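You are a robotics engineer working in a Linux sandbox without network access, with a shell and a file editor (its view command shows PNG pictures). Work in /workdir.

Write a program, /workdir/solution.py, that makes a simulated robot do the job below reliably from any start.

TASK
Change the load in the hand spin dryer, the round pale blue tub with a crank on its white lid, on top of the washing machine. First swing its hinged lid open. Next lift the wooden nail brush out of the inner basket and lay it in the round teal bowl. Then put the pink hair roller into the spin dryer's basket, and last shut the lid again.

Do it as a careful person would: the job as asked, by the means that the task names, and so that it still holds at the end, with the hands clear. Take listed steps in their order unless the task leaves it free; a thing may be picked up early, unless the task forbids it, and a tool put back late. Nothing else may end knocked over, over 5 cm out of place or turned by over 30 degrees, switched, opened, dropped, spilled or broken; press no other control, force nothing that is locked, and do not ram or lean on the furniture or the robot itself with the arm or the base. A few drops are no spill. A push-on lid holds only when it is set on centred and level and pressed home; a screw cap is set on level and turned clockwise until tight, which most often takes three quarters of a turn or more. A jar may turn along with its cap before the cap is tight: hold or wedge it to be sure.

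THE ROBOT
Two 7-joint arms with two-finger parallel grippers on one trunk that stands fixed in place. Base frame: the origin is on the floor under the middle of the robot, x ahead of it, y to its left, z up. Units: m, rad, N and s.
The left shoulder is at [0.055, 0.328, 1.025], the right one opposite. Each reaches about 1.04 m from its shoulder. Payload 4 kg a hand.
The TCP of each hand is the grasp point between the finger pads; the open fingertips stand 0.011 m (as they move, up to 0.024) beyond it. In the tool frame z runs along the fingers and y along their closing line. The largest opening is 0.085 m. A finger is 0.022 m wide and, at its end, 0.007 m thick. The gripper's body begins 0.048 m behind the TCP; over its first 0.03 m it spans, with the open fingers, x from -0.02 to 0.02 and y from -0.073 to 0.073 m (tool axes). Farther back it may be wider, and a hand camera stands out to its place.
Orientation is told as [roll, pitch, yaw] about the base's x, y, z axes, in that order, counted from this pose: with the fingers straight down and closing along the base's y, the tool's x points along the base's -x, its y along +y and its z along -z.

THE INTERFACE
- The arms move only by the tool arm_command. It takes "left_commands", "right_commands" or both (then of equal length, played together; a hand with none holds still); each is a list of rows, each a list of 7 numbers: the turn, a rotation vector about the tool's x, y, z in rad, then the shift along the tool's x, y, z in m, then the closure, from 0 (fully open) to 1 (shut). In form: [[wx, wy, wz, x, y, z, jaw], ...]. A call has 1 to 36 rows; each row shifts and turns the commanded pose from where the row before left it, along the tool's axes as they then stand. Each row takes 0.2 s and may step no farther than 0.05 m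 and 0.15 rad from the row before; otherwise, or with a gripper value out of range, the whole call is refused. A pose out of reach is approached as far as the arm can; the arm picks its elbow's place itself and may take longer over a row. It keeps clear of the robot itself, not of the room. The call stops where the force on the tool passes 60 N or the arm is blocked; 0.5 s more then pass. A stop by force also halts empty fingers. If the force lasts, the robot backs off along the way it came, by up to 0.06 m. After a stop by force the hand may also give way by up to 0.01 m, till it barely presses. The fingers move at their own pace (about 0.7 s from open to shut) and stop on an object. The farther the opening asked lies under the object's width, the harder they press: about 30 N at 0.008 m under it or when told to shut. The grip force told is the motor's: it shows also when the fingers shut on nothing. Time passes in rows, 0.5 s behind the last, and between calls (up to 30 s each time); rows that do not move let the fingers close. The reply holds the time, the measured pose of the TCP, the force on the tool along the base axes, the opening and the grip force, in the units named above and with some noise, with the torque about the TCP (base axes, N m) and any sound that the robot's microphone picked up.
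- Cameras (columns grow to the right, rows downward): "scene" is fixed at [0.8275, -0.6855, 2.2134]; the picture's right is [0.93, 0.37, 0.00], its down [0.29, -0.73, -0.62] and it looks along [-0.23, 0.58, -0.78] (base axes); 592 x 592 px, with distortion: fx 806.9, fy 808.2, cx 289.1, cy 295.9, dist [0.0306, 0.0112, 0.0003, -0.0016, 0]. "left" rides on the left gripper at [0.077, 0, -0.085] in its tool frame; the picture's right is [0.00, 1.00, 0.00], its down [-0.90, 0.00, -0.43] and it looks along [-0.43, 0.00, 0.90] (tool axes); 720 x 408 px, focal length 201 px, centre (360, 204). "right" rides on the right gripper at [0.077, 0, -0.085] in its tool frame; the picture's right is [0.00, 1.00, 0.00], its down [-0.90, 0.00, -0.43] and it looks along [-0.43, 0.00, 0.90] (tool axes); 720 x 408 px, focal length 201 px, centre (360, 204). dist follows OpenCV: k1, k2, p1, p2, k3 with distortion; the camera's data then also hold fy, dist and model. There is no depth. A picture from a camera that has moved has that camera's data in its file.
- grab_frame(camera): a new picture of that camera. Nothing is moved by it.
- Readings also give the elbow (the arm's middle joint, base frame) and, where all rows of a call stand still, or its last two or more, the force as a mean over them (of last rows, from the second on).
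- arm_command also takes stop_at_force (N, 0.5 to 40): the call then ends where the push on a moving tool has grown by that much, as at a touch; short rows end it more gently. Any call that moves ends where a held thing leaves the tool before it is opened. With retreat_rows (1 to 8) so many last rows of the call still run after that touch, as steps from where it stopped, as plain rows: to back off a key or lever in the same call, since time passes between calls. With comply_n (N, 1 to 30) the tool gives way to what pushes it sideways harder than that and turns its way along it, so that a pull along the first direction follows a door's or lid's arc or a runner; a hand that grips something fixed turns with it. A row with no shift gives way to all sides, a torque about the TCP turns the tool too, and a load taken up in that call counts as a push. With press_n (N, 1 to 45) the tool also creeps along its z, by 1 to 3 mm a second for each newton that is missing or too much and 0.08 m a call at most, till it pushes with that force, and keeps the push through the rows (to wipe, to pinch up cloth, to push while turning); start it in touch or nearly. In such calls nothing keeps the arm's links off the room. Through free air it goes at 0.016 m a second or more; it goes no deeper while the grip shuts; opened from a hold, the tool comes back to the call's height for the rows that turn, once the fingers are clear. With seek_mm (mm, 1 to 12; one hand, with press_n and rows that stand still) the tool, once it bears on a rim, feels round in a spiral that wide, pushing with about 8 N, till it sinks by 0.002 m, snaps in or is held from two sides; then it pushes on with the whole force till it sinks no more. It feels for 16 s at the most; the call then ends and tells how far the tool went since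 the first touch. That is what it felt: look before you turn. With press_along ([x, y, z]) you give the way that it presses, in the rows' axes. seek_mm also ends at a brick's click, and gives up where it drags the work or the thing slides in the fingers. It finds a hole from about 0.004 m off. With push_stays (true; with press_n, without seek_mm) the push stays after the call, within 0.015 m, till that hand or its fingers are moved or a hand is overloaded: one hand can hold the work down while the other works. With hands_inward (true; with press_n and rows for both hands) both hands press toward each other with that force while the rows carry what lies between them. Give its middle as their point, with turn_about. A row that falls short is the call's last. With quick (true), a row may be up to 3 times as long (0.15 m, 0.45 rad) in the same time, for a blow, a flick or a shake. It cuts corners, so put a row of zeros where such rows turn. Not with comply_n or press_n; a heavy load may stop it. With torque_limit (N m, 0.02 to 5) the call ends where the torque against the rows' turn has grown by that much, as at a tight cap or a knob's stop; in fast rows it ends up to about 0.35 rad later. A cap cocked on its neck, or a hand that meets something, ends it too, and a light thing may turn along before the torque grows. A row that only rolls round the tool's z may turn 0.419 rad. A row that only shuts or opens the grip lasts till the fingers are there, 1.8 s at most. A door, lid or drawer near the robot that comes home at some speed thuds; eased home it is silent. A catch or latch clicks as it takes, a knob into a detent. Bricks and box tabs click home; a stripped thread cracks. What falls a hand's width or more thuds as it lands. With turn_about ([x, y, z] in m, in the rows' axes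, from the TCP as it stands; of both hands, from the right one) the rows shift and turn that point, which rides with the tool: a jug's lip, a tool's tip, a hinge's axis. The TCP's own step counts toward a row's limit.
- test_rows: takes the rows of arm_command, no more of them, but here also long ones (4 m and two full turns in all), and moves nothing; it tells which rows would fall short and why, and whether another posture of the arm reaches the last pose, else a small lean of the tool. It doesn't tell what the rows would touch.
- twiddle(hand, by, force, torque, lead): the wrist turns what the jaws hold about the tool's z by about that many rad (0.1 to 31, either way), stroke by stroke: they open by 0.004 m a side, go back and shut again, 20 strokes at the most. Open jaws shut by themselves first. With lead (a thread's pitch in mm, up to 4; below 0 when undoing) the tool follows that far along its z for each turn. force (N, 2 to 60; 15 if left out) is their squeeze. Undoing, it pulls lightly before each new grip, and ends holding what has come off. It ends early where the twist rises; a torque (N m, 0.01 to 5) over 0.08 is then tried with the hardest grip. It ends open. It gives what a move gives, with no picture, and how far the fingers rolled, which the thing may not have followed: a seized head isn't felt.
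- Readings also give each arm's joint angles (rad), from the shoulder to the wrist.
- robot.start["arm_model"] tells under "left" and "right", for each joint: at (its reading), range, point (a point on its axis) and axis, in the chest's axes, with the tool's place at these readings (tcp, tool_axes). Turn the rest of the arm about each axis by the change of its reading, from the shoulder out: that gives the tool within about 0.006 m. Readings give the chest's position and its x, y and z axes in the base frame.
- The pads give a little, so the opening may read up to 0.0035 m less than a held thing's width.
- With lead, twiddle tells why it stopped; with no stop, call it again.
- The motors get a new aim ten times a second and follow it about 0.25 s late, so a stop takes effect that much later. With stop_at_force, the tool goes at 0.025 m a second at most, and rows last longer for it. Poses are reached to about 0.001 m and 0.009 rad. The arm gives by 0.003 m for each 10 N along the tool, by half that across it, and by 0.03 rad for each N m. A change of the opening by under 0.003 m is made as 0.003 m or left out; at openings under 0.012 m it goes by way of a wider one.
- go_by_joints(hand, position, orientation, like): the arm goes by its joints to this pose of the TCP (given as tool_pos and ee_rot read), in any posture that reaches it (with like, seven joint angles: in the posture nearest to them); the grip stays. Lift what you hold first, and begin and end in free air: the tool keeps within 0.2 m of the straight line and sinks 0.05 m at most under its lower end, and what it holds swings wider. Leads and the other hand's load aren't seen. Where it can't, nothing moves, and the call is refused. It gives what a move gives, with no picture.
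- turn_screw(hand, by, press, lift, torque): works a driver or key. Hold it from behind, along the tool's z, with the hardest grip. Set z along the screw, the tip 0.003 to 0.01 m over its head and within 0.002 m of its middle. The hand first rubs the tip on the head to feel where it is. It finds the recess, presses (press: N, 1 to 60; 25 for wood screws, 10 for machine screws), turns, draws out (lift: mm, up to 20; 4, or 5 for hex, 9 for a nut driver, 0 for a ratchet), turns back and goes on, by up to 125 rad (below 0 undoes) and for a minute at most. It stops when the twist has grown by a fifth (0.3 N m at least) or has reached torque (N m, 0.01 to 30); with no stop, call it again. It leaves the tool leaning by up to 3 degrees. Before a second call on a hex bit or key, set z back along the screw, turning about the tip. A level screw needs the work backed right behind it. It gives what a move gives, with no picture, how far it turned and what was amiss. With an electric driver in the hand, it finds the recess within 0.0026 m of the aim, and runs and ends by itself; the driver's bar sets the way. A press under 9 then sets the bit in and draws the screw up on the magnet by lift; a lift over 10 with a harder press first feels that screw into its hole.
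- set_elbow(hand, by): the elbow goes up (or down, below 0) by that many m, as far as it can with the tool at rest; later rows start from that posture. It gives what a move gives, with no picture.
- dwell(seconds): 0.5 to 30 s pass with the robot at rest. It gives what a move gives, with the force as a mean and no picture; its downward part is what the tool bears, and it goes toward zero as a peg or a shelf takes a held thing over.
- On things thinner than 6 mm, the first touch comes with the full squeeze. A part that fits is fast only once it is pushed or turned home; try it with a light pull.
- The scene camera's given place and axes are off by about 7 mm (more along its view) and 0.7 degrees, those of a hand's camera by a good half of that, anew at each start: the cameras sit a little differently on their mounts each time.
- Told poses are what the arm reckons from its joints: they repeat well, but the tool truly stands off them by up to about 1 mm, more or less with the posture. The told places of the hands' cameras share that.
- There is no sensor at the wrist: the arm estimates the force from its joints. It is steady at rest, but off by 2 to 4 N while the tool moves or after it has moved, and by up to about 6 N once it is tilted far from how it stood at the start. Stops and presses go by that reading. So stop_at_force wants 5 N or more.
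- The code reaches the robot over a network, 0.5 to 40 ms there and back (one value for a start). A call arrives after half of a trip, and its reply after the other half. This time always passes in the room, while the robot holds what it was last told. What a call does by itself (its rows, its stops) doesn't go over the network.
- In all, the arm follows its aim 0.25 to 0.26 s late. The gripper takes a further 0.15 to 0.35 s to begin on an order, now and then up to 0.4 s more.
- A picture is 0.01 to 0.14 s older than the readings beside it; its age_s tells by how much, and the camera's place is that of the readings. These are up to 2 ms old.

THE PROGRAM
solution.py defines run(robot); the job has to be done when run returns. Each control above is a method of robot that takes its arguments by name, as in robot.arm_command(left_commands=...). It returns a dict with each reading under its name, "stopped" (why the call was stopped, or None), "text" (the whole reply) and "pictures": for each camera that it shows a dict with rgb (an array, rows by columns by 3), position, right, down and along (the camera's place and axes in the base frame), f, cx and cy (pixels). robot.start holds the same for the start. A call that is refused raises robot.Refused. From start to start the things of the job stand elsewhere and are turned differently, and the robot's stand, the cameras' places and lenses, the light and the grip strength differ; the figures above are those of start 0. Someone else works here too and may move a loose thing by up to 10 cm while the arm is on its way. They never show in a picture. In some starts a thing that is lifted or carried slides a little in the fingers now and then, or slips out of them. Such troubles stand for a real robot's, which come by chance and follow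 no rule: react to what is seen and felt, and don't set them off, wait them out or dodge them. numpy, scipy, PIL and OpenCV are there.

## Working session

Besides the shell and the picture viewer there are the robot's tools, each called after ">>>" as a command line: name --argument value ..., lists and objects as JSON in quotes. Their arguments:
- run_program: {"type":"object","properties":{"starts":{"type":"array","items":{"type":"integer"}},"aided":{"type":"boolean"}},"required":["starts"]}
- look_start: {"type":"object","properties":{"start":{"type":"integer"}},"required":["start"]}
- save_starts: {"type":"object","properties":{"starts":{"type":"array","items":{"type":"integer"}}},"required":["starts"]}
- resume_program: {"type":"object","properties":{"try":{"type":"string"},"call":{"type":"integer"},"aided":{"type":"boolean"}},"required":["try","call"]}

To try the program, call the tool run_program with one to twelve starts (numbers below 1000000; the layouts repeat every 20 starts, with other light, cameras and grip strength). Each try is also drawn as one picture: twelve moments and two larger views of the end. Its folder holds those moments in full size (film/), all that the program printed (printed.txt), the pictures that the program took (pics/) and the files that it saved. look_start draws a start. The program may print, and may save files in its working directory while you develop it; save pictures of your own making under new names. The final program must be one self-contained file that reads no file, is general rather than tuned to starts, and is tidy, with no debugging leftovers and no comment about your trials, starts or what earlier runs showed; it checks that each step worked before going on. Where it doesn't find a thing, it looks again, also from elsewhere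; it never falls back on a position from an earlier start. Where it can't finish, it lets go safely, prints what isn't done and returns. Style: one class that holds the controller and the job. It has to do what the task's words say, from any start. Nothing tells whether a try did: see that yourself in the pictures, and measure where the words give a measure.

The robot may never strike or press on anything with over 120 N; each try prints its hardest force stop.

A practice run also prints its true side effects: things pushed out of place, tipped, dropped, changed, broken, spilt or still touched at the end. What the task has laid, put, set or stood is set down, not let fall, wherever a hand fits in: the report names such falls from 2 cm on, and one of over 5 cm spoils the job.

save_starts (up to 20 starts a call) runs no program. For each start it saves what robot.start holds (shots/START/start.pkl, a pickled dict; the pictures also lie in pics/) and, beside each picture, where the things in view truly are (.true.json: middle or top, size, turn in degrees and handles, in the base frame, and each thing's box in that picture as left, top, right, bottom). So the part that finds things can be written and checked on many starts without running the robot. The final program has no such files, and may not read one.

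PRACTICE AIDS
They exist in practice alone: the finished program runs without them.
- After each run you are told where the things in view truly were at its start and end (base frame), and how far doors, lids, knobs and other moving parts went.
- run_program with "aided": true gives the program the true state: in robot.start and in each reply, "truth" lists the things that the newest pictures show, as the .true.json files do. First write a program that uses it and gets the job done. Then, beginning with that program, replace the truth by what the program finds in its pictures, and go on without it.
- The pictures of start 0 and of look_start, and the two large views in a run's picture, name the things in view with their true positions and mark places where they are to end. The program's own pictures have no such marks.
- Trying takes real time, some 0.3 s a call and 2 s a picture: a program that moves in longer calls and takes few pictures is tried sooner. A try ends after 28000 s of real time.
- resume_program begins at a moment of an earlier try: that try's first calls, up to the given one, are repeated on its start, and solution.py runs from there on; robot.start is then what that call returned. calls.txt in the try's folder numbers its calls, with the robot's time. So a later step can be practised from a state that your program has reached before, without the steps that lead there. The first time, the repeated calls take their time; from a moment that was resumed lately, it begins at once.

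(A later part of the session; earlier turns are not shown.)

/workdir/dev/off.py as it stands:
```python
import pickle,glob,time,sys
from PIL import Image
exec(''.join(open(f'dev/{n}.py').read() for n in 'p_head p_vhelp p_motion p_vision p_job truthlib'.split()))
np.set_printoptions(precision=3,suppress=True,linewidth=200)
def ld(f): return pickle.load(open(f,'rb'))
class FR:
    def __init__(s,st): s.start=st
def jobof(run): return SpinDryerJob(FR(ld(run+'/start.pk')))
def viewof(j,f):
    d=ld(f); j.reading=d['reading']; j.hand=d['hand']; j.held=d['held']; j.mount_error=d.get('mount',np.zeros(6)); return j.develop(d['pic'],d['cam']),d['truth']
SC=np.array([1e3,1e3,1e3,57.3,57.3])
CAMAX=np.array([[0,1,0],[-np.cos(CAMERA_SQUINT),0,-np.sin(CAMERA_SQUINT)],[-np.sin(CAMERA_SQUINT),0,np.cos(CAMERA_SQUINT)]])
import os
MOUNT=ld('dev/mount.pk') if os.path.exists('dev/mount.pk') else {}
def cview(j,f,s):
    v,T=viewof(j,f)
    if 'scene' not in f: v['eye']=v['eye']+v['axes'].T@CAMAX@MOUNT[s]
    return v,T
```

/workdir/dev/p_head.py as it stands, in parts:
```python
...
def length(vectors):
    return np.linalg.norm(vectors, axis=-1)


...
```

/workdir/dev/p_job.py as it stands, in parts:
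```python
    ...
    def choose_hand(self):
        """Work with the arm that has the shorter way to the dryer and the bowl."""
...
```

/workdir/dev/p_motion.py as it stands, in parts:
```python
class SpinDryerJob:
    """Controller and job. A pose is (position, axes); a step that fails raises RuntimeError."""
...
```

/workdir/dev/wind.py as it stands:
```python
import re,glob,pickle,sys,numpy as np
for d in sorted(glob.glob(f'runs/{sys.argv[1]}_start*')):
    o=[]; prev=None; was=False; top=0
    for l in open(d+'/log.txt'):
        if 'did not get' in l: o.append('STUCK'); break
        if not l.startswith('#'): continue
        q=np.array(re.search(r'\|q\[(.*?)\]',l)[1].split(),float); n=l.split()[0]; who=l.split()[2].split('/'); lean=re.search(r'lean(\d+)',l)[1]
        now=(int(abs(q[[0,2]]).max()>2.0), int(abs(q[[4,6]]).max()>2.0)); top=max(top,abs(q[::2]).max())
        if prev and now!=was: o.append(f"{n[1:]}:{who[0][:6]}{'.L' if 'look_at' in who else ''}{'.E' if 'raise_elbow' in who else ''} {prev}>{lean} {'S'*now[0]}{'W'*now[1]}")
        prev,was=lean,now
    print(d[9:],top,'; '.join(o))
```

```bash
cd /workdir; cat > dev/t28.py <<'E'
exec(open('/workdir/dev/off.py').read())
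import json
rows={}
def stats(st,hand):
    im=np.float32(st['pictures'][hand]['rgb'])/255; top=im[:230]
    g=cv2.blur(im,(3,3))[::3,::3].reshape(-1,3); g=g[(g.max(1)<0.97)&(g.min(1)>0.6*g.max(1))]; g=g[g.sum(1)>=np.percentile(g.sum(1),60)]
    w=np.median(g/g.mean(1,keepdims=True),0); y=im.mean(2)
    noise=np.median(abs(y-cv2.GaussianBlur(y,(0,0),1.5))[:230]); gr=lambda z:np.percentile(np.hypot(*np.gradient(z)),99.5)
    return [(top.max(2)>0.97).mean(),np.median(top),w[0]-w[2],w[1]-1,noise*100,gr(y)/gr(cv2.GaussianBlur(y,(0,0),2))]
bad=[]
for d in sorted(glob.glob('shots/[34]??')):
    st=ld(d+'/start.pkl'); j=SpinDryerJob(FR(st)); j.choose_hand(); n=int(d[6:])
    ref=SpinDryerJob(FR(ld(f'shots/{n%20}/start.pkl'))) 
    if n%20 not in rows: ref.choose_hand(); rows[n%20]=(ref.dryer,ref.bowl,ref.hand)
    D,B,h=rows[n%20]
    if j.dryer is None or j.bowl is None or length((j.dryer-D)[:2])>0.05 or length((j.bowl-B)[:2])>0.05 or h!=j.hand: print('odd',n,j.dryer,D,j.bowl,B,j.hand,h)
    bad.append((n,*stats(st,j.hand)))
A=np.array(bad); print('107',np.array(stats(ld('runs/022_start107/start.pk'),'left')))
for i,name in enumerate(['burnt','median','R-B','G','noise','sharp'],1):
    o=A[np.argsort(A[:,i])]; print(name,[(int(r[0]),round(float(r[i]),3)) for r in (*o[:3],*o[-4:])])
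E
python dev/t28.py
```

```text
odd 302 [0.756 0.028 0.85  0.    0.   ] [ 0.792 -0.008  0.85   0.     0.   ] [ 0.54 -0.26  0.85] [ 0.56 -0.26  0.85] right right
odd 324 [0.78 0.22 0.85 0.   0.  ] [0.816 0.256 0.85  0.    0.   ] [ 0.57 -0.08  0.85] [ 0.59 -0.05  0.85] left left
odd 328 [0.852 0.268 0.85  0.    0.   ] [0.912 0.22  0.85  0.    0.   ] [0.62 0.   0.85] [ 0.69 -0.1   0.85] left left
odd 349 [0.744 0.136 0.85  0.    0.   ] [0.804 0.16  0.85  0.    0.   ] [ 0.54 -0.13  0.85] [ 0.59 -0.11  0.85] left left
odd 369 [0.768 0.124 0.85  0.    0.   ] [0.804 0.16  0.85  0.    0.   ] [ 0.55 -0.13  0.85] [ 0.59 -0.11  0.85] left left
odd 389 [0.756 0.148 0.85  0.    0.   ] [0.804 0.16  0.85  0.    0.   ] [ 0.54 -0.14  0.85] [ 0.59 -0.11  0.85] left left
odd 428 [0.852 0.268 0.85  0.    0.   ] [0.912 0.22  0.85  0.    0.   ] [ 0.62 -0.04  0.85] [ 0.69 -0.1   0.85] left left
odd 429 [0.756 0.124 0.85  0.    0.   ] [0.804 0.16  0.85  0.    0.   ] [ 0.55 -0.13  0.85] [ 0.59 -0.11  0.85] left left
107 [ 0.234  0.604  0.122 -0.016  0.422  2.358]
burnt [(301, 0.0), (325, 0.0), (340, 0.0), (326, 0.091), (346, 0.104), (404, 0.106), (429, 0.119)]
median [(342, 0.271), (329, 0.271), (302, 0.31), (407, 0.518), (346, 0.537), (326, 0.549), (429, 0.58)]
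R-B [(441, -0.162), (404, -0.137), (401, -0.067), (303, 0.145), (307, 0.175), (347, 0.21), (425, 0.347)]
G [(425, -0.046), (303, -0.037), (400, -0.034), (423, 0.046), (421, 0.048), (385, 0.051), (348, 0.054)]
noise [(422, 0.328), (408, 0.336), (302, 0.342), (424, 0.781), (442, 0.814), (320, 0.822), (369, 0.882)]
sharp [(426, 1.911), (444, 1.926), (400, 1.928), (428, 3.382), (341, 3.47), (323, 3.497), (365, 3.499)]
```

```bash
cd /workdir; python - <<'E'
import json,pickle
for n in (8,308,328,428,9,349,2,302):
    t=json.load(open(f'shots/{n}/pics/000_scene.true.json'))
    L=t if isinstance(t,list) else t.get('things',t)
    st=pickle.load(open(f'shots/{n}/start.pkl','rb'))
    print(n,[(x['name'],x['centre']) for x in L if x['name'] in('hand spin dryer lid','mixing bowl')],[round(float(x),2) for x in st['pictures']['scene']['position']])
from PIL import Image
import numpy as np
ims=[np.array(Image.open(f'shots/{n}/pics/000_left.png').convert('RGB').resize((480,272))) for n in (425,441,348,429,342,369)]
Image.fromarray(np.vstack([np.hstack(ims[:3]),np.hstack(ims[3:])])).save('dev/m.png')
E
```

```text
8 [('hand spin dryer lid', [0.901, 0.216, 1.026]), ('mixing bowl', [0.681, -0.088, 0.878])] [0.99, -0.65, 1.71]
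308 [('hand spin dryer lid', [0.901, 0.216, 1.036]), ('mixing bowl', [0.681, -0.088, 0.888])] [0.44, -0.47, 1.92]
328 [('hand spin dryer lid', [0.848, 0.263, 1.034]), ('mixing bowl', [0.629, -0.041, 0.886])] [0.68, 0.83, 1.64]
428 [('hand spin dryer lid', [0.848, 0.263, 1.032]), ('mixing bowl', [0.629, -0.041, 0.884])] [0.76, -0.72, 1.74]
9 [('hand spin dryer lid', [0.805, 0.175, 1.023]), ('mixing bowl', [0.596, -0.093, 0.875])] [0.69, -0.73, 1.69]
349 [('hand spin dryer lid', [0.752, 0.128, 1.026]), ('mixing bowl', [0.543, -0.14, 0.878])] [0.71, -0.5, 1.86]
2 [('hand spin dryer lid', [0.787, -0.006, 1.024]), ('mixing bowl', [0.564, -0.262, 0.876])] [0.94, 0.47, 1.77]
302 [('hand spin dryer lid', [0.787, -0.006, 1.025]), ('mixing bowl', [0.564, -0.262, 0.877])] [0.81, -1.04, 1.79]
```

View /workdir/dev/m.png

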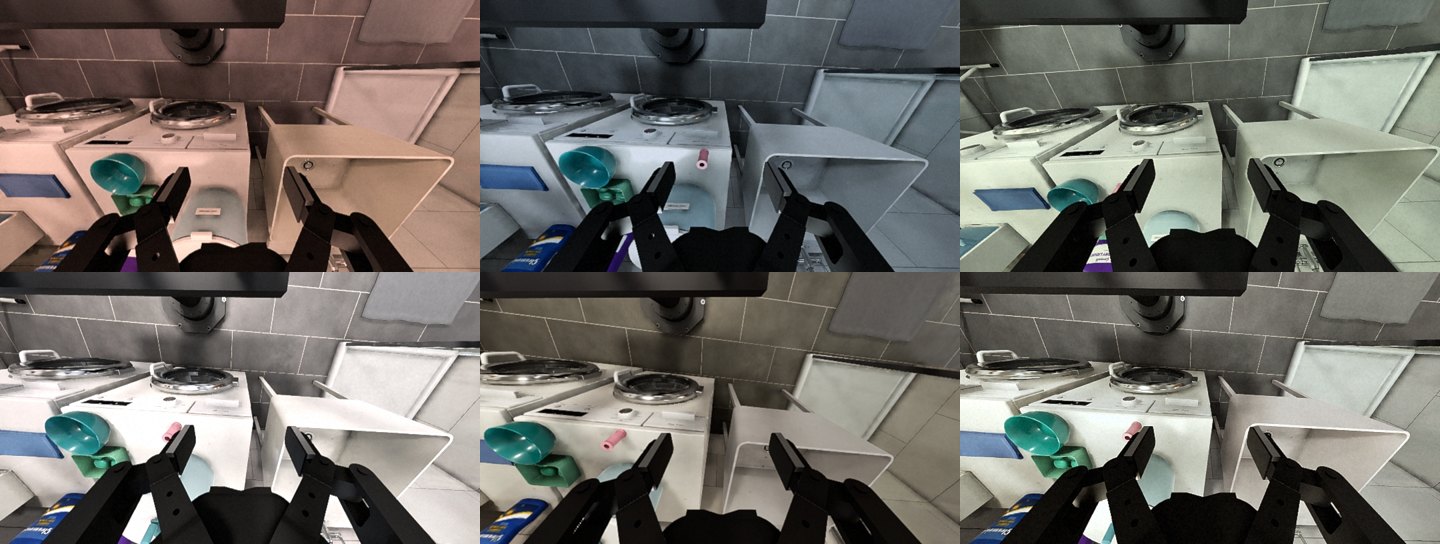

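>>> run_program --starts '[425,441,348,429,302,347,426,404]' --aided true

```text
start 425: the program ran to its end; ended at 288 s after 158 calls; force stops 0; side effects: none; picture: runs/029_start425/film.png
truly, at the start (base frame, m): hand spin dryer lid middle [0.772, 0.244, 1.023], turned to -0.0 degrees (shut 0.0, open 100.0); mixing bowl middle [0.574, -0.033, 0.876], turned -1.0 degrees; hair roller middle [0.645, 0.08, 0.877], turned -62.0 degrees; spin dryer crank middle [0.737, 0.244, 1.048], turned to 0.0 degrees (shut 0.0, open 360.0); face cloth middle [0.662, -0.419, 0.851], its own corners [[0.604, -0.53, 0.849], [0.608, -0.529, 0.855], [0.614, -0.309, 0.854], [0.61, -0.31, 0.848]], 53% lying open; tumble dryer water tank middle [0.561, -0.369, 0.764], slid to 0.0 (shut 0.0, open 0.2); tumble dryer program dial middle [0.476, -0.551, 0.772], turned to -0.0 degrees (shut 0.0, open 315.0); washing machine soap drawer middle [0.601, 0.257, 0.765], slid to 0.0 (shut 0.0, open 0.2)
truly, at the end (base frame, m): hand spin dryer lid middle [0.761, 0.244, 1.023], turned to -0.0 degrees (shut 0.0, open 100.0); nail brush middle [0.575, -0.035, 0.865], turned -35.0 degrees; mixing bowl middle [0.574, -0.033, 0.876], turned -1.0 degrees; spin dryer crank middle [0.726, 0.244, 1.048], turned to 0.0 degrees (shut 0.0, open 360.0); face cloth middle [0.662, -0.419, 0.851], its own corners [[0.604, -0.53, 0.849], [0.608, -0.529, 0.855], [0.614, -0.309, 0.854], [0.61, -0.31, 0.848]], 53% lying open; tumble dryer water tank middle [0.561, -0.369, 0.764], slid to 0.0 (shut 0.0, open 0.2); tumble dryer program dial middle [0.476, -0.551, 0.772], turned to -0.0 degrees (shut 0.0, open 315.0); hand spin dryer middle [0.761, 0.244, 0.93], turned -91.0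 degrees
truly, parts that move: hand spin dryer lid turns from 0 (shut) to 100 (open) degrees: -0 at the start, -0 to 94 on the way, -0 at the end; spin dryer crank turns from 0 (shut) to 360 (open) degrees: 0 at the start, 0 to 0 on the way, 0 at the end; tumble dryer water tank slides from 0 (shut) to 200 (open) mm: 0 at the start, 0 to 0 on the way, 0 at the end; tumble dryer program dial turns from 0 (shut) to 315 (open) degrees: -0 at the start, -0 to -0 on the way, -0 at the end; washing machine soap drawer slides from 0 (shut) to 200 (open) mm: 0 at the start, 0 to 0 on the way, 0 at the end; washing machine program dial turns from 0 (shut) to 315 (open) degrees: -0 at the start, -0 to -0 on the way, -0 at the end; spin dryer basket turns from 0 (shut) to 360 (open) degrees: -0 at the start, -0 to 2.8 on the way, 2.6 at the end; spin dryer basket turns from 0 (shut) to 360 (open) degrees: -0 at the start, -0 to 2.8 on the way, 2.8 at the end
Trying again: the nail brush has moved.
Trying again: the hand was stopped on its way down to the hair roller.

start 441: the program ran to its end; ended at 266 s after 134 calls; force stops 0; side effects: none; picture: runs/029_start441/film.png
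truly, at the start (base frame, m): hand spin dryer lid middle [0.761, 0.207, 1.024], turned to -0.0 degrees (shut 0.0, open 100.0); mixing bowl middle [0.556, -0.064, 0.876], turned -3.0 degrees; hair roller middle [0.53, 0.286, 0.878], turned 63.0 degrees; spin dryer crank middle [0.726, 0.209, 1.049], turned to 0.0 degrees (shut 0.0, open 360.0); face cloth middle [0.634, -0.418, 0.852], its own corners [[0.574, -0.526, 0.849], [0.578, -0.526, 0.856], [0.59, -0.306, 0.855], [0.586, -0.307, 0.849]], 53% lying open; tumble dryer water tank middle [0.536, -0.365, 0.765], slid to 0.0 (shut 0.0, open 0.2); tumble dryer program dial middle [0.445, -0.544, 0.773], turned to -0.0 degrees (shut 0.0, open 315.0); washing machine soap drawer middle [0.593, 0.26, 0.766], slid to 0.0 (shut 0.0, open 0.2)
truly, at the end (base frame, m): hand spin dryer lid middle [0.756, 0.205, 1.024], turned to -0.0 degrees (shut 0.0, open 100.0); nail brush middle [0.556, -0.06, 0.866], turned -37.0 degrees; mixing bowl middle [0.556, -0.064, 0.876], turned -3.0 degrees; spin dryer crank middle [0.721, 0.206, 1.049], turned to 0.0 degrees (shut 0.0, open 360.0); face cloth middle [0.634, -0.418, 0.852], its own corners [[0.574, -0.526, 0.849], [0.578, -0.526, 0.856], [0.59, -0.306, 0.855], [0.586, -0.307, 0.849]], 53% lying open; tumble dryer water tank middle [0.536, -0.365, 0.765], slid to 0.0 (shut 0.0, open 0.2); tumble dryer program dial middle [0.445, -0.544, 0.773], turned to -0.0 degrees (shut 0.0, open 315.0); hand spin dryer middle [0.756, 0.205, 0.931], turned -92.0 degrees
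truly, parts that move: hand spin dryer lid turns from 0 (shut) to 100 (open) degrees: -0 at the start, -0 to 94 on the way, -0 at the end; spin dryer crank turns from 0 (shut) to 360 (open) degrees: 0 at the start, 0 to 0 on the way, 0 at the end; tumble dryer water tank slides from 0 (shut) to 200 (open) mm: 0 at the start, 0 to 0 on the way, 0 at the end; tumble dryer program dial turns from 0 (shut) to 315 (open) degrees: -0 at the start, -0 to -0 on the way, -0 at the end; washing machine soap drawer slides from 0 (shut) to 200 (open) mm: 0 at the start, 0 to 0 on the way, 0 at the end; washing machine program dial turns from 0 (shut) to 315 (open) degrees: -0 at the start, -0 to -0 on the way, -0 at the end; spin dryer basket turns from 0 (shut) to 360 (open) degrees: -0 at the start, -0 to -0 on the way, -0 at the end; spin dryer basket turns from 0 (shut) to 360 (open) degrees: -0 at the start, -0 to 0.8 on the way, 0.8 at the end

start 348: the program ran to its end; ended at 257 s after 134 calls; force stops 0; side effects: none; picture: runs/029_start348/film.png
truly, at the start (base frame, m): hand spin dryer lid middle [0.901, 0.216, 1.036], turned to -0.0 degrees (shut 0.0, open 100.0); mixing bowl middle [0.681, -0.088, 0.888], turned -140.0 degrees; hair roller middle [0.671, 0.048, 0.89], turned 153.0 degrees; tumble dryer program dial middle [0.556, -0.519, 0.785], turned to -0.0 degrees (shut 0.0, open 315.0); washing machine soap drawer middle [0.623, 0.296, 0.778], slid to 0.0 (shut 0.0, open 0.2); tumble dryer water tank middle [0.629, -0.332, 0.777], slid to 0.0 (shut 0.0, open 0.2); washing machine program dial middle [0.542, 0.111, 0.785], turned to -0.0 degrees (shut 0.0, open 315.0); face cloth middle [0.732, -0.374, 0.864], its own corners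 [[0.683, -0.488, 0.861], [0.687, -0.488, 0.868], [0.677, -0.268, 0.867], [0.673, -0.269, 0.861]], 53% lying open
truly, at the end (base frame, m): hand spin dryer lid middle [0.897, 0.216, 1.036], turned to -0.0 degrees (shut 0.0, open 100.0); nail brush middle [0.679, -0.089, 0.878], turned 26.0 degrees; mixing bowl middle [0.681, -0.088, 0.888], turned -140.0 degrees; spin dryer crank middle [0.863, 0.214, 1.061], turned to 0.0 degrees (shut 0.0, open 360.0); tumble dryer program dial middle [0.556, -0.519, 0.785], turned to -0.0 degrees (shut 0.0, open 315.0); tumble dryer water tank middle [0.629, -0.332, 0.777], slid to 0.0 (shut 0.0, open 0.2); face cloth middle [0.732, -0.374, 0.864], its own corners [[0.683, -0.488, 0.861], [0.687, -0.488, 0.868], [0.677, -0.268, 0.867], [0.673, -0.269, 0.861]], 53% lying open
truly, parts that move: hand spin dryer lid turns from 0 (shut) to 100 (open) degrees: -0 at the start, -0 to 94.2 on the way, -0 at the end; tumble dryer program dial turns from 0 (shut) to 315 (open) degrees: -0 at the start, -0 to -0 on the way, -0 at the end; washing machine soap drawer slides from 0 (shut) to 200 (open) mm: 0 at the start, 0 to 0 on the way, 0 at the end; tumble dryer water tank slides from 0 (shut) to 200 (open) mm: 0 at the start, 0 to 0 on the way, 0 at the end; washing machine program dial turns from 0 (shut) to 315 (open) degrees: -0 at the start, -0 to -0 on the way, -0 at the end; spin dryer crank turns from 0 (shut) to 360 (open) degrees: 0 at the start, 0 to 0 on the way, 0 at the end; spin dryer basket turns from 0 (shut) to 360 (open) degrees: -0 at the start, -0 to -0 on the way, -0 at the end; spin dryer basket turns from 0 (shut) to 360 (open) degrees: -0 at the start, -0 to 0.7 on the way, 0.6 at the end

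start 429: the program ran to its end; ended at 258 s after 135 calls; force stops 0; side effects: none; picture: runs/029_start429/film.png
truly, at the start (base frame, m): hand spin dryer lid middle [0.752, 0.128, 1.032], turned to -0.0 degrees (shut 0.0, open 100.0); mixing bowl middle [0.543, -0.14, 0.884], turned -3.0 degrees; hair roller middle [0.542, 0.131, 0.886], turned -16.0 degrees; face cloth middle [0.621, -0.419, 0.86], its own corners [[0.559, -0.527, 0.857], [0.563, -0.526, 0.864], [0.579, -0.307, 0.863], [0.574, -0.307, 0.857]], 53% lying open; tumble dryer water tank middle [0.523, -0.365, 0.773], slid to 0.0 (shut 0.0, open 0.2); spin dryer crank middle [0.717, 0.13, 1.057], turned to 0.0 degrees (shut 0.0, open 360.0); tumble dryer program dial middle [0.43, -0.543, 0.781], turned to -0.0 degrees (shut 0.0, open 315.0); laundry capsule middle [0.654, -0.166, 0.868], turned -93.0 degrees; washing machine soap drawer middle [0.589, 0.26, 0.774], slid to 0.0 (shut 0.0, open 0.2); washing machine program dial middle [0.487, 0.085, 0.781], turned to -0.0 degrees (shut 0.0, open 315.0); laundry capsule tub middle [0.679, -0.138, 0.879], turned -93.0 degrees
truly, at the end (base frame, m): hand spin dryer lid middle [0.744, 0.131, 1.032], turned to -0.0 degrees (shut 0.0, open 100.0); nail brush middle [0.543, -0.139, 0.874], turned -44.0 degrees; mixing bowl middle [0.543, -0.14, 0.884], turned -3.0 degrees; spin dryer crank middle [0.71, 0.133, 1.057], turned to 0.0 degrees (shut 0.0, open 360.0); face cloth middle [0.621, -0.419, 0.86], its own corners [[0.559, -0.527, 0.857], [0.563, -0.526, 0.864], [0.579, -0.307, 0.863], [0.574, -0.307, 0.857]], 53% lying open; tumble dryer water tank middle [0.523, -0.365, 0.773], slid to 0.0 (shut 0.0, open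 0.2); tumble dryer program dial middle [0.43, -0.543, 0.781], turned to -0.0 degrees (shut 0.0, open 315.0); hand spin dryer middle [0.745, 0.131, 0.939], turned -94.0 degrees; laundry capsule middle [0.654, -0.166, 0.868], turned -93.0 degrees; laundry capsule tub middle [0.679, -0.138, 0.879], turned -93.0 degrees; laundry capsule middle [0.657, -0.107, 0.868], turned -93.0 degrees
truly, parts that move: hand spin dryer lid turns from 0 (shut) to 100 (open) degrees: -0 at the start, -0 to 94.2 on the way, -0 at the end; tumble dryer water tank slides from 0 (shut) to 200 (open) mm: 0 at the start, 0 to 0 on the way, 0 at the end; spin dryer crank turns from 0 (shut) to 360 (open) degrees: 0 at the start, 0 to 0 on the way, 0 at the end; tumble dryer program dial turns from 0 (shut) to 315 (open) degrees: -0 at the start, -0 to -0 on the way, -0 at the end; washing machine soap drawer slides from 0 (shut) to 200 (open) mm: 0 at the start, 0 to 0 on the way, 0 at the end; washing machine program dial turns from 0 (shut) to 315 (open) degrees: -0 at the start, -0 to -0 on the way, -0 at the end; spin dryer basket turns from 0 (shut) to 360 (open) degrees: -0 at the start, -0 to -0 on the way, -0 at the end; spin dryer basket turns from 0 (shut) to 360 (open) degrees: -0 at the start, -0.4 to -0 on the way, -0.4 at the end

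start 302: the program ran to its end; ended at 314 s after 144 calls; force stops 0; side effects: none; picture: runs/029_start302/film.png
truly, at the start (base frame, m): hand spin dryer lid middle [0.787, -0.006, 1.025], turned to -0.0 degrees (shut 0.0, open 100.0); mixing bowl middle [0.564, -0.262, 0.877], turned -7.0 degrees; hair roller middle [0.557, 0.012, 0.879], turned -3.0 degrees; washing machine start button middle [0.502, -0.267, 0.757], slid to -0.0 (shut 0.0, open 0.002); laundry capsule middle [0.673, -0.295, 0.861], turned -97.0 degrees; tumble dryer water tank middle [0.535, -0.459, 0.765], slid to 0.0 (shut 0.0, open 0.2); face cloth middle [0.629, -0.518, 0.852], its own corners [[0.561, -0.623, 0.85], [0.566, -0.623, 0.856], [0.593, -0.404, 0.855], [0.589, -0.404, 0.85]], 53% lying open; laundry capsule middle [0.68, -0.235, 0.861], turned -97.0 degrees; laundry capsule tub middle [0.699, -0.268, 0.872], turned -97.0 degrees; washing machine power button middle [0.514, -0.163, 0.757], slid to -0.0 (shut 0.0, open 0.002); laundry capsule middle [0.719, -0.3, 0.861], turned -97.0 degrees
truly, at the end (base frame, m): hand spin dryer lid middle [0.783, -0.007, 1.025], turned to -0.0 degrees (shut 0.0, open 100.0); nail brush middle [0.56, -0.264, 0.866], turned 22.0 degrees; mixing bowl middle [0.564, -0.262, 0.877], turned -7.0 degrees; hair roller middle [0.811, 0.006, 0.921], turned 42.0 degrees; spin dryer crank middle [0.749, -0.002, 1.049], turned to -0.0 degrees (shut 0.0, open 360.0); laundry capsule middle [0.68, -0.235, 0.861], turned -97.0 degrees; laundry capsule middle [0.673, -0.295, 0.861], turned -97.0 degrees; laundry capsule tub middle [0.699, -0.268, 0.872], turned -97.0 degrees; laundry capsule middle [0.726, -0.241, 0.861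], turned -97.0 degrees; laundry capsule middle [0.719, -0.3, 0.861], turned -97.0 degrees
truly, parts that move: hand spin dryer lid turns from 0 (shut) to 100 (open) degrees: -0 at the start, -0 to 93.9 on the way, -0 at the end; washing machine start button slides from 0 (shut) to 2 (open) mm: -0 at the start, -0 to -0 on the way, -0 at the end; tumble dryer water tank slides from 0 (shut) to 200 (open) mm: 0 at the start, 0 to 0 on the way, 0 at the end; washing machine power button slides from 0 (shut) to 2 (open) mm: -0 at the start, -0 to -0 on the way, -0 at the end; spin dryer crank turns from 0 (shut) to 360 (open) degrees: 0 at the start, 0 to 0 on the way, -0 at the end; washing machine program dial turns from 0 (shut) to 315 (open) degrees: -0 at the start, -0 to -0 on the way, -0 at the end; washing machine soap drawer slides from 0 (shut) to 200 (open) mm: 0 at the start, 0 to 0 on the way, 0 at the end; spin dryer basket turns from 0 (shut) to 360 (open) degrees: -0 at the start, -0 to 0.8 on the way, 0.8 at the end

start 347: the program ran to its end; ended at 1190 s after 555 calls; force stops 0; side effects: hair roller s3 on the floor; picture: runs/029_start347/film.png
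truly, at the start (base frame, m): hand spin dryer lid middle [0.737, 0.292, 1.031], turned to -0.0 degrees (shut 0.0, open 100.0); mixing bowl middle [0.56, 0.002, 0.883], turned 3.0 degrees; hair roller middle [0.555, -0.105, 0.885], turned 75.0 degrees; spin dryer crank middle [0.703, 0.29, 1.055], turned to 0.0 degrees (shut 0.0, open 360.0); tumble dryer water tank middle [0.572, -0.354, 0.771], slid to 0.0 (shut 0.0, open 0.2); washing machine soap drawer middle [0.567, 0.274, 0.772], slid to 0.0 (shut 0.0, open 0.2); face cloth middle [0.676, -0.397, 0.858], its own corners [[0.626, -0.511, 0.856], [0.63, -0.51, 0.862], [0.621, -0.29, 0.861], [0.616, -0.291, 0.856]], 53% lying open; tumble dryer program dial middle [0.499, -0.541, 0.779], turned to -0.0 degrees (shut 0.0, open 315.0); hand spin dryer middle [0.738, 0.292, 0.938], turned -87.0 degrees; washing machine program dial middle [0.486, 0.089, 0.779], turned to -0.0 degrees (shut 0.0, open 315.0)
truly, at the end (base frame, m): hand spin dryer lid middle [0.876, 0.299, 1.153], turned to 94.4 degrees (shut 0.0, open 100.0); nail brush middle [0.557, 0.003, 0.872], turned -34.0 degrees; mixing bowl middle [0.56, 0.002, 0.883], turned 3.0 degrees; hair roller middle [0.035, -0.773, 0.017], turned -64.0 degrees; spin dryer basket middle [0.74, 0.292, 0.944], turned to -0.1 degrees (shut 0.0, open 360.0); hand spin dryer middle [0.738, 0.292, 0.938], turned -87.0 degrees; tumble dryer water tank middle [0.572, -0.354, 0.771], slid to 0.0 (shut 0.0, open 0.2); face cloth middle [0.676, -0.397, 0.858], its own corners [[0.626, -0.511, 0.856], [0.63, -0.51, 0.862], [0.621, -0.29, 0.861], [0.616, -0.291, 0.856]], 53% lying open; washing machine start button middle [0.508, -0.17, 0.763], slid to -0.0 (shut 0.0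, open 0.002); tumble dryer program dial middle [0.499, -0.541, 0.779], turned to -0.0 degrees (shut 0.0, open 315.0); laundry capsule middle [0.67, 0.048, 0.867], turned -87.0 degrees
truly, parts that move: hand spin dryer lid turns from 0 (shut) to 100 (open) degrees: -0 at the start, -0 to 94.4 on the way, 94.4 at the end; spin dryer crank turns from 0 (shut) to 360 (open) degrees: 0 at the start, 0 to 0 on the way, 0 at the end; tumble dryer water tank slides from 0 (shut) to 200 (open) mm: 0 at the start, 0 to 0 on the way, 0 at the end; washing machine soap drawer slides from 0 (shut) to 200 (open) mm: 0 at the start, 0 to 0 on the way, 0 at the end; tumble dryer program dial turns from 0 (shut) to 315 (open) degrees: -0 at the start, -0 to -0 on the way, -0 at the end; washing machine program dial turns from 0 (shut) to 315 (open) degrees: -0 at the start, -0 to -0 on the way, -0 at the end; spin dryer basket turns from 0 (shut) to 360 (open) degrees: -0 at the start, -0.1 to -0 on the way, -0.1 at the end; spin dryer basket turns from 0 (shut) to 360 (open) degrees: -0 at the start, -0.1 to -0 on the way, -0.1 at the end
Trying again: the hair roller slipped out of the fingers.
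Trying again: there is no clear way for the hand.
Trying again: there is no clear way for the hand.
Trying again: there is no clear way for the hand.
Trying again: there is no clear way for the hand.
Trying again: the hand did not get where it was sent.
Trying again: the hand did not get where it was sent.
Trying again: the hand did not get where it was sent.
Trying again: there is no clear way for the hand.
Trying again: there is no clear way for the hand.
Trying again: there is no clear way for the hand.
Trying again: the hand did not get where it was sent.
Giving up: too many attempts have failed. Not done: put the hair roller into the basket, shut the lid.

start 426: the program ran to its end; ended at 279 s after 149 calls; force stops 0; side effects: none; picture: runs/029_start426/film.png
truly, at the start (base frame, m): hand spin dryer lid middle [0.791, 0.167, 1.019], turned to -0.0 degrees (shut 0.0, open 100.0); mixing bowl middle [0.619, -0.127, 0.871], turned 4.0 degrees; hair roller middle [0.578, 0.138, 0.873], turned 154.0 degrees; spin dryer crank middle [0.756, 0.164, 1.043], turned to 0.0 degrees (shut 0.0, open 360.0); washing machine soap drawer middle [0.609, 0.31, 0.76], slid to 0.0 (shut 0.0, open 0.2); tumble dryer program dial middle [0.558, -0.506, 0.767], turned to -0.0 degrees (shut 0.0, open 315.0); washing machine program dial middle [0.531, 0.123, 0.767], turned to -0.0 degrees (shut 0.0, open 315.0); tumble dryer water tank middle [0.627, -0.317, 0.759], slid to 0.0 (shut 0.0, open 0.2)
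truly, at the end (base frame, m): hand spin dryer lid middle [0.788, 0.167, 1.019], turned to -0.0 degrees (shut 0.0, open 100.0); nail brush middle [0.615, -0.127, 0.86], turned -39.0 degrees; mixing bowl middle [0.619, -0.127, 0.871], turned 4.0 degrees; spin dryer crank middle [0.753, 0.165, 1.043], turned to 0.0 degrees (shut 0.0, open 360.0); tumble dryer program dial middle [0.558, -0.506, 0.767], turned to -0.0 degrees (shut 0.0, open 315.0); tumble dryer water tank middle [0.627, -0.317, 0.759], slid to 0.0 (shut 0.0, open 0.2)
truly, parts that move: hand spin dryer lid turns from 0 (shut) to 100 (open) degrees: -0 at the start, -0 to 94.5 on the way, -0 at the end; spin dryer crank turns from 0 (shut) to 360 (open) degrees: 0 at the start, 0 to 0 on the way, 0 at the end; washing machine soap drawer slides from 0 (shut) to 200 (open) mm: 0 at the start, 0 to 0 on the way, 0 at the end; tumble dryer program dial turns from 0 (shut) to 315 (open) degrees: -0 at the start, -0 to -0 on the way, -0 at the end; washing machine program dial turns from 0 (shut) to 315 (open) degrees: -0 at the start, -0 to -0 on the way, -0 at the end; tumble dryer water tank slides from 0 (shut) to 200 (open) mm: 0 at the start, 0 to 0 on the way, 0 at the end; washing machine power button slides from 0 (shut) to 2 (open) mm: -0 at the start, -0 to -0 on the way, -0 at the end; washing machine start button slides from 0 (shut) to 2 (open) mm: -0 at the start, -0 to -0 on the way, -0 at the end
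Trying again: the nail brush has moved.

start 404: the program ran to its end; ended at 265 s after 135 calls; force stops 0; side effects: none; picture: runs/029_start404/film.png
truly, at the start (base frame, m): hand spin dryer lid middle [0.8, 0.247, 1.019], turned to -0.0 degrees (shut 0.0, open 100.0); mixing bowl middle [0.588, -0.047, 0.872], turned 75.0 degrees; hair roller middle [0.634, 0.168, 0.873], turned -83.0 degrees; spin dryer crank middle [0.766, 0.245, 1.044], turned to 0.0 degrees (shut 0.0, open 360.0); tumble dryer program dial middle [0.519, -0.487, 0.768], turned to -0.0 degrees (shut 0.0, open 315.0); washing machine soap drawer middle [0.579, 0.329, 0.761], slid to 0.0 (shut 0.0, open 0.2); face cloth middle [0.694, -0.341, 0.847], its own corners [[0.645, -0.455, 0.845], [0.649, -0.454, 0.851], [0.638, -0.235, 0.85], [0.633, -0.236, 0.844]], 53% lying open; washing machine program dial middle [0.499, 0.143, 0.768], turned to -0.0 degrees (shut 0.0, open 315.0); tumble dryer water tank middle [0.59, -0.299, 0.76], slid to 0.0 (shut 0.0, open 0.2)
truly, at the end (base frame, m): hand spin dryer lid middle [0.796, 0.245, 1.019], turned to -0.0 degrees (shut 0.0, open 100.0); nail brush middle [0.586, -0.046, 0.861], turned -36.0 degrees; mixing bowl middle [0.588, -0.047, 0.872], turned 75.0 degrees; spin dryer crank middle [0.762, 0.243, 1.044], turned to -0.0 degrees (shut 0.0, open 360.0); tumble dryer program dial middle [0.519, -0.487, 0.768], turned to -0.0 degrees (shut 0.0, open 315.0); face cloth middle [0.694, -0.341, 0.847], its own corners [[0.645, -0.455, 0.845], [0.649, -0.454, 0.851], [0.638, -0.235, 0.85], [0.633, -0.236, 0.844]], 53% lying open; tumble dryer water tank middle [0.59, -0.299, 0.76], slid to 0.0 (shut 0.0, open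 0.2)
truly, parts that move: hand spin dryer lid turns from 0 (shut) to 100 (open) degrees: -0 at the start, -0 to 94.3 on the way, -0 at the end; spin dryer crank turns from 0 (shut) to 360 (open) degrees: 0 at the start, 0 to 0 on the way, -0 at the end; tumble dryer program dial turns from 0 (shut) to 315 (open) degrees: -0 at the start, -0 to -0 on the way, -0 at the end; washing machine soap drawer slides from 0 (shut) to 200 (open) mm: 0 at the start, 0 to 0 on the way, 0 at the end; washing machine program dial turns from 0 (shut) to 315 (open) degrees: -0 at the start, -0 to -0 on the way, -0 at the end; tumble dryer water tank slides from 0 (shut) to 200 (open) mm: 0 at the start, 0 to 0 on the way, 0 at the end; spin dryer basket turns from 0 (shut) to 360 (open) degrees: -0 at the start, -0 to -0 on the way, -0 at the end; spin dryer basket turns from 0 (shut) to 360 (open) degrees: -0 at the start, -0 to 1.7 on the way, 1.6 at the end
```

```bash
cd /workdir; python dev/rep.py 029 | cut -c1-170; python dev/wind.py 029 | cut -c1-150; awk '/Done: lay/,0' runs/029_start347/log.txt | sed -E 's/\|q.*\|//; s/ [NBD]\[[^]]*\]//g' | grep -v drift | cut -c1-210 | head -36; awk '/Done: lay/,0' runs/029_start425/log.txt | sed -E 's/\|q.*\|//; s/ [NBD]\[[^]]*\]//g' | grep -v drift | cut -c1-210 | head -14
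```

```text
029_start302 t313.9 ez1.19 q2>0.2 elb2 F6 D4 B0 | 3.3 1.6 3.0 0.6 1.6 | 1.4 0.0 0.5 | 1.9 0.3 1.0 | gaps[8, 29]
029_start347 t1189.9 ez0.96 q2>-1.6 elb29 F6 D0 B0 | 2.0 1.2 1.6 0.5 0.6 | 0.3 0.9 1.6 | 1.4 1.2 2.1 | gaps[16, 14]
      #76 143.3 recover/let_go/rise/shift n1 heard=thud, thud 
029_start348 t257.4 ez1.19 q2>0.2 elb0 F9 D4 B0 | 1.9 0.6 3.2 0.3 1.9 | 1.6 0.2 1.1 | 0.3 1.0 1.1 | gaps[2, 29]
029_start404 t264.7 ez1.22 q2>0.2 elb1 F5 D4 B0 | 1.4 2.5 2.1 0.3 1.9 | 0.9 0.5 2.1 | 2.1 0.6 2.1 | gaps[19, 15]
029_start425 t288.4 ez1.24 q2>0.1 elb0 F7 D11 B0 | 1.8 1.6 3.7 0.5 2.5 | 1.6 0.4 3.1 | 2.1 0.6 3.1 | gaps[19, 2, 14, 14]
      #86 154.3 pick_up/descend n9 STOP stopped in row 7 (left hand): the force on the tool changed by as much as  
      #99 174.9 pick_up/descend n8 STOP stopped in row 8 (left hand): the force on the tool changed by as much as  
029_start426 t279.4 ez1.22 q2>0.2 elb0 F7 D3 B0 | 2.6 1.7 2.6 1.0 0.9 | 0.9 1.5 1.4 | 1.6 1.6 1.9 | gaps[13, 8, 30]
029_start429 t258.4 ez1.25 q2>0.2 elb1 F7 D9 B0 | 2.3 0.9 2.9 0.8 2.2 | 1.8 0.3 0.8 | 0.8 2.9 0.8 | gaps[14, 21]
029_start441 t265.6 ez1.25 q2>0.1 elb0 F4 D5 B0 | 1.4 3.0 1.8 1.1 0.9 | 0.0 0.6 1.8 | 0.2 1.5 1.8 | gaps[16, 30]
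start302 2.2 67:look_d 15>45 W; 70:find_l 45>15 
start347 3.1 87:find_l 55>55 W; 88:find_l 55>35 ; 99:find_l 15>45 W; 101:find_l 45>15 ; 120:find_l 35>45 S; 122:find_l 45>45 SW; 123:find_l 45>90 S; 1
start348 1.6 
start404 1.9 
start425 1.7 
start426 1.8 
start429 2.0 
start441 2.0 
Done: lay the nail brush in the bowl.
#62 119.8 find_load/look_down_on/travel n13 p[ 0.514 -0.066  0.987] lean15 F[-1. -0. -1.] w0.0852 g0.1  94.4 R[0.555 -0.105 0.885] 
#64 123.1 find_load/look_down_on/travel n12 p[ 0.44  -0.106  0.976] lean45 F[ 1. -0. -2.] w0.0852 g0.0  94.4 R[0.555 -0.105 0.885] 
  ~ fit_load find_load (array([ 0.5539, -0.1062,  0.8887]), array([0.04, 0.02, 1.  ]), np.float64(0.0), np.float64(0.54))
  = find_load ('hair roller', 'err', array([-1.1, -1.2,  1.6]), array([0., 0., 1.]), array([0., 0., 1.]))
  = plan_grasp ((array([-0.0001,  0.0017,  0.0098]), array([ 0.01, -0.21, -0.98])), np.float64(0.055999999999999994), 'gap', array([0.0136]))
#66 127.6 pick_up/set_jaws n1 p[ 0.44  -0.106  0.975] lean45 F[ 1. -0. -2.] w0.0564 g0.1  94.4 R[0.555 -0.105 0.885] 
#67 132.8 pick_up/descend/travel n23 p[ 0.554 -0.104  0.966] lean12 F[-0.  0.  0.] w0.0564 g0.1  94.4 R[0.555 -0.105 0.885] 
#69 135.0 pick_up/descend n6 p[ 0.553 -0.104  0.936] lean12 F[-0.  0.  1.] w0.0564 g0.1  94.4 R[0.555 -0.105 0.885] 
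#71 137.7 pick_up/descend n8 p[ 0.554 -0.105  0.896] lean12 F[ 0. -1.  1.] w0.0564 g0.0  94.4 R[0.555 -0.105 0.885] 
#73 139.5 pick_up/set_jaws n1 p[ 0.554 -0.105  0.896] lean12 F[ 0. -1.  1.] w0.0312 g39.7  94.4 R[0.553 -0.105 0.885] 
#74 141.4 pick_up/rise/shift n7 p[ 0.554 -0.105  0.979] lean12 F[-0. -0. -1.] w0.0312 g0.5  94.4 R[0.553 -0.105 0.968] 
Trying again: the hair roller slipped out of the fingers.
#75 142.5 recover/let_go/set_jaws n1 p[ 0.554 -0.105  0.979] lean12 F[ 0. -0. -1.] w0.0452 g0.0  94.4 R[0.338 -0.104 0.21]t76 
#76 143.3 recover/let_go/rise/shift n1 p[ 0.554 -0.105  0.979] lean12 F[-0. -0. -1.] w0.0452 g0.0  94.4 R[0.086 -0.687 0.041]t31  heard=thud, thud
#77 144.9 find_load/look_down_on/set_jaws n1 p[ 0.554 -0.105  0.98 ] lean12 F[ 1. -1. -1.] w0.0852 g0.2  94.4 R[0.035 -0.773 0.017]t90 
#78 147.2 find_load/look_down_on/travel n8 p[ 0.516 -0.07   0.988] lean15 F[-0. -1.  0.] w0.0852 g0.0  94.4 R[0.035 -0.773 0.017]t90 
#80 149.1 find_load/look_down_on/travel n5 p[ 0.502 -0.176  0.998] lean5 F[ 0.  0. -1.] w0.0852 g0.1  94.4 R[0.035 -0.773 0.017]t90 
#82 151.4 find_load/look_down_on/travel n7 p[ 0.396 -0.135  0.981] lean25 F[ 1. -1. -1.] w0.0852 g0.1  94.4 R[0.035 -0.773 0.017]t90 
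#84 155.8 find_load/look_down_on/travel n17 p[ 0.539 -0.012  0.977] lean55 F[ 0. -0.  2.] w0.0852 g0.2  94.4 R[0.035 -0.773 0.017]t90 
  ~ fit_load find_load (array([ 0.4787, -0.187 ,  0.8577]), array([ 0.88, -0.47,  0.  ]), np.float64(1.0), np.float64(14.93))
#87 159.4 find_load/travel/mind_posture raise_elbow p[ 0.539 -0.012  0.977] lean55 F[-1.  1.  1.] w0.0852 g0.1  94.4 R[0.035 -0.773 0.017]t90 
#88 163.7 find_load/travel n18 p[0.486 0.228 1.225] lean35 F[ 0. -2. -1.] w0.0852 g0.0  94.4 R[0.035 -0.773 0.017]t90 
#91 166.1 find_load/look_down_on/travel n7 p[0.528 0.348 1.133] lean15 F[-0. -1. -1.] w0.0852 g0.1  94.4 R[0.035 -0.773 0.017]t90 
#93 170.0 find_load/look_down_on/travel n15 p[0.378 0.06  0.988] lean15 F[ 0. -0. -0.] w0.0852 g0.1  94.4 R[0.035 -0.773 0.017]t90 
#95 171.9 find_load/look_down_on/travel n5 p[0.311 0.151 0.988] lean15 F[-0. -1. -1.] w0.0852 g0.0  94.4 R[0.035 -0.773 0.017]t90 
  ~ fit_load find_load (array([0.3742, 0.0361, 0.9652]), array([0.37, 0.12, 0.92]), np.float64(0.3), np.float64(20.5))
#97 174.7 find_load/look_down_on/travel n8 p[ 0.322 -0.025  0.987] lean15 F[-0.  1. -1.] w0.0852 g0.0  94.4 R[0.035 -0.773 0.017]t90 
#99 178.1 find_load/look_down_on/travel n12 p[ 0.238 -0.065  0.975] lean45 F[ 1. -1. -2.] w0.0852 g0.0  94.4 R[0.035 -0.773 0.017]t90 
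#101 182.3 find_load/look_down_on/travel n16 p[0.534 0.121 1.131] lean15 F[-0. -1. -1.] w0.0852 g0.1  94.4 R[0.035 -0.773 0.017]t90 
#103 185.8 find_load/look_down_on/travel n13 p[ 0.392 -0.109  0.988] lean15 F[ 0.  0. -1.] w0.0852 g0.1  94.4 R[0.035 -0.773 0.017]t90 
#105 191.3 find_load/look_down_on/travel n15 p[ 0.242 -0.269  0.975] lean45 F[-0.  0. -3.] w0.0852 g0.0  94.4 R[0.035 -0.773 0.017]t90 
#107 194.4 find_load/look_down_on/travel n11 p[ 0.303 -0.161  1.06 ] lean25 F[-2. -1. -1.] w0.0852 g0.1  94.4 R[0.035 -0.773 0.017]t90 
  ~ fit_load find_load (array([ 0.3553, -0.2903,  0.8652]), array([-0.42,  0.91,  0.  ]), np.float64(1.0), np.float64(14.58))
#109 198.0 find_load/look_down_on/travel n12 p[ 0.488 -0.256  0.974] lean45 F[-0.  1.  2.] w0.0852 g0.0  94.4 R[0.035 -0.773 0.017]t90 
#111 202.1 find_load/look_down_on/travel n16 p[ 0.542 -0.113  1.133] lean15 F[ 1. -1. -1.] w0.0852 g0.0  94.4 R[0.035 -0.773 0.017]t90 
Done: lay the nail brush in the bowl.
#77 140.2 find_load/look_down_on/travel n10 p[0.589 0.117 0.981] lean15 F[ 0. -1. -2.] w0.0853 g0.1  94.0 R[0.645 0.08 0.877] 
#79 143.4 find_load/look_down_on/travel n12 p[0.574 0.001 0.969] lean45 F[ 0. -1. -4.] w0.0853 g0.1  94.0 R[0.645 0.08 0.877] 
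  ~ fit_load find_load (array([0.6451, 0.08  , 0.8813]), array([ 0.06, -0.  ,  1.  ]), np.float64(0.1), np.float64(0.67))
  = find_load ('hair roller', 'err', array([ 0.1, -0. ,  3.1]), array([ 0., -0.,  1.]), array([0., 0., 1.]))
  = plan_grasp ((array([-0.0025, -0.001 ,  0.0095]), array([ 0.32,  0.13, -0.94])), np.float64(0.055999999999999994), 'gap', array([0.0142]))
#81 147.3 pick_up/set_jaws n1 p[0.573 0.001 0.968] lean45 F[-0. -0. -3.] w0.056 g0.0  94.0 R[0.645 0.08 0.877] 
#82 149.3 pick_up/descend/travel n6 p[0.643 0.079 0.96 ] lean20 F[ 1. -2. -2.] w0.056 g0.0  94.0 R[0.645 0.08 0.877] 
#84 151.7 pick_up/descend n7 p[0.642 0.079 0.93 ] lean20 F[ 0. -1. -0.] w0.056 g0.1  94.0 R[0.645 0.08 0.877] 
#86 154.3 pick_up/descend n9 p[0.643 0.079 0.91 ] lean20 F[-0. -1. -1.] w0.056 g0.0  94.0 R[0.645 0.08 0.877] STOP stopped in row 7 (left hand): the force on the tool changed by as much as was asked; the comman
Trying again: the hand was stopped on its way down to the hair roller.
#87 155.4 recover/let_go/set_jaws n1 p[0.643 0.079 0.91 ] lean20 F[ 1. -1. -2.] w0.07 g0.0  94.0 R[0.645 0.08 0.877] 
#88 157.2 recover/let_go/rise/shift n6 p[0.643 0.079 0.974] lean20 F[ 0. -1. -4.] w0.07 g0.0  94.0 R[0.645 0.08 0.877] 
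#89 158.5 find_load/look_down_on/set_jaws n1 p[0.643 0.079 0.973] lean20 F[ 0. -1. -4.] w0.0853 g0.1  94.0 R[0.645 0.08 0.877] 
```

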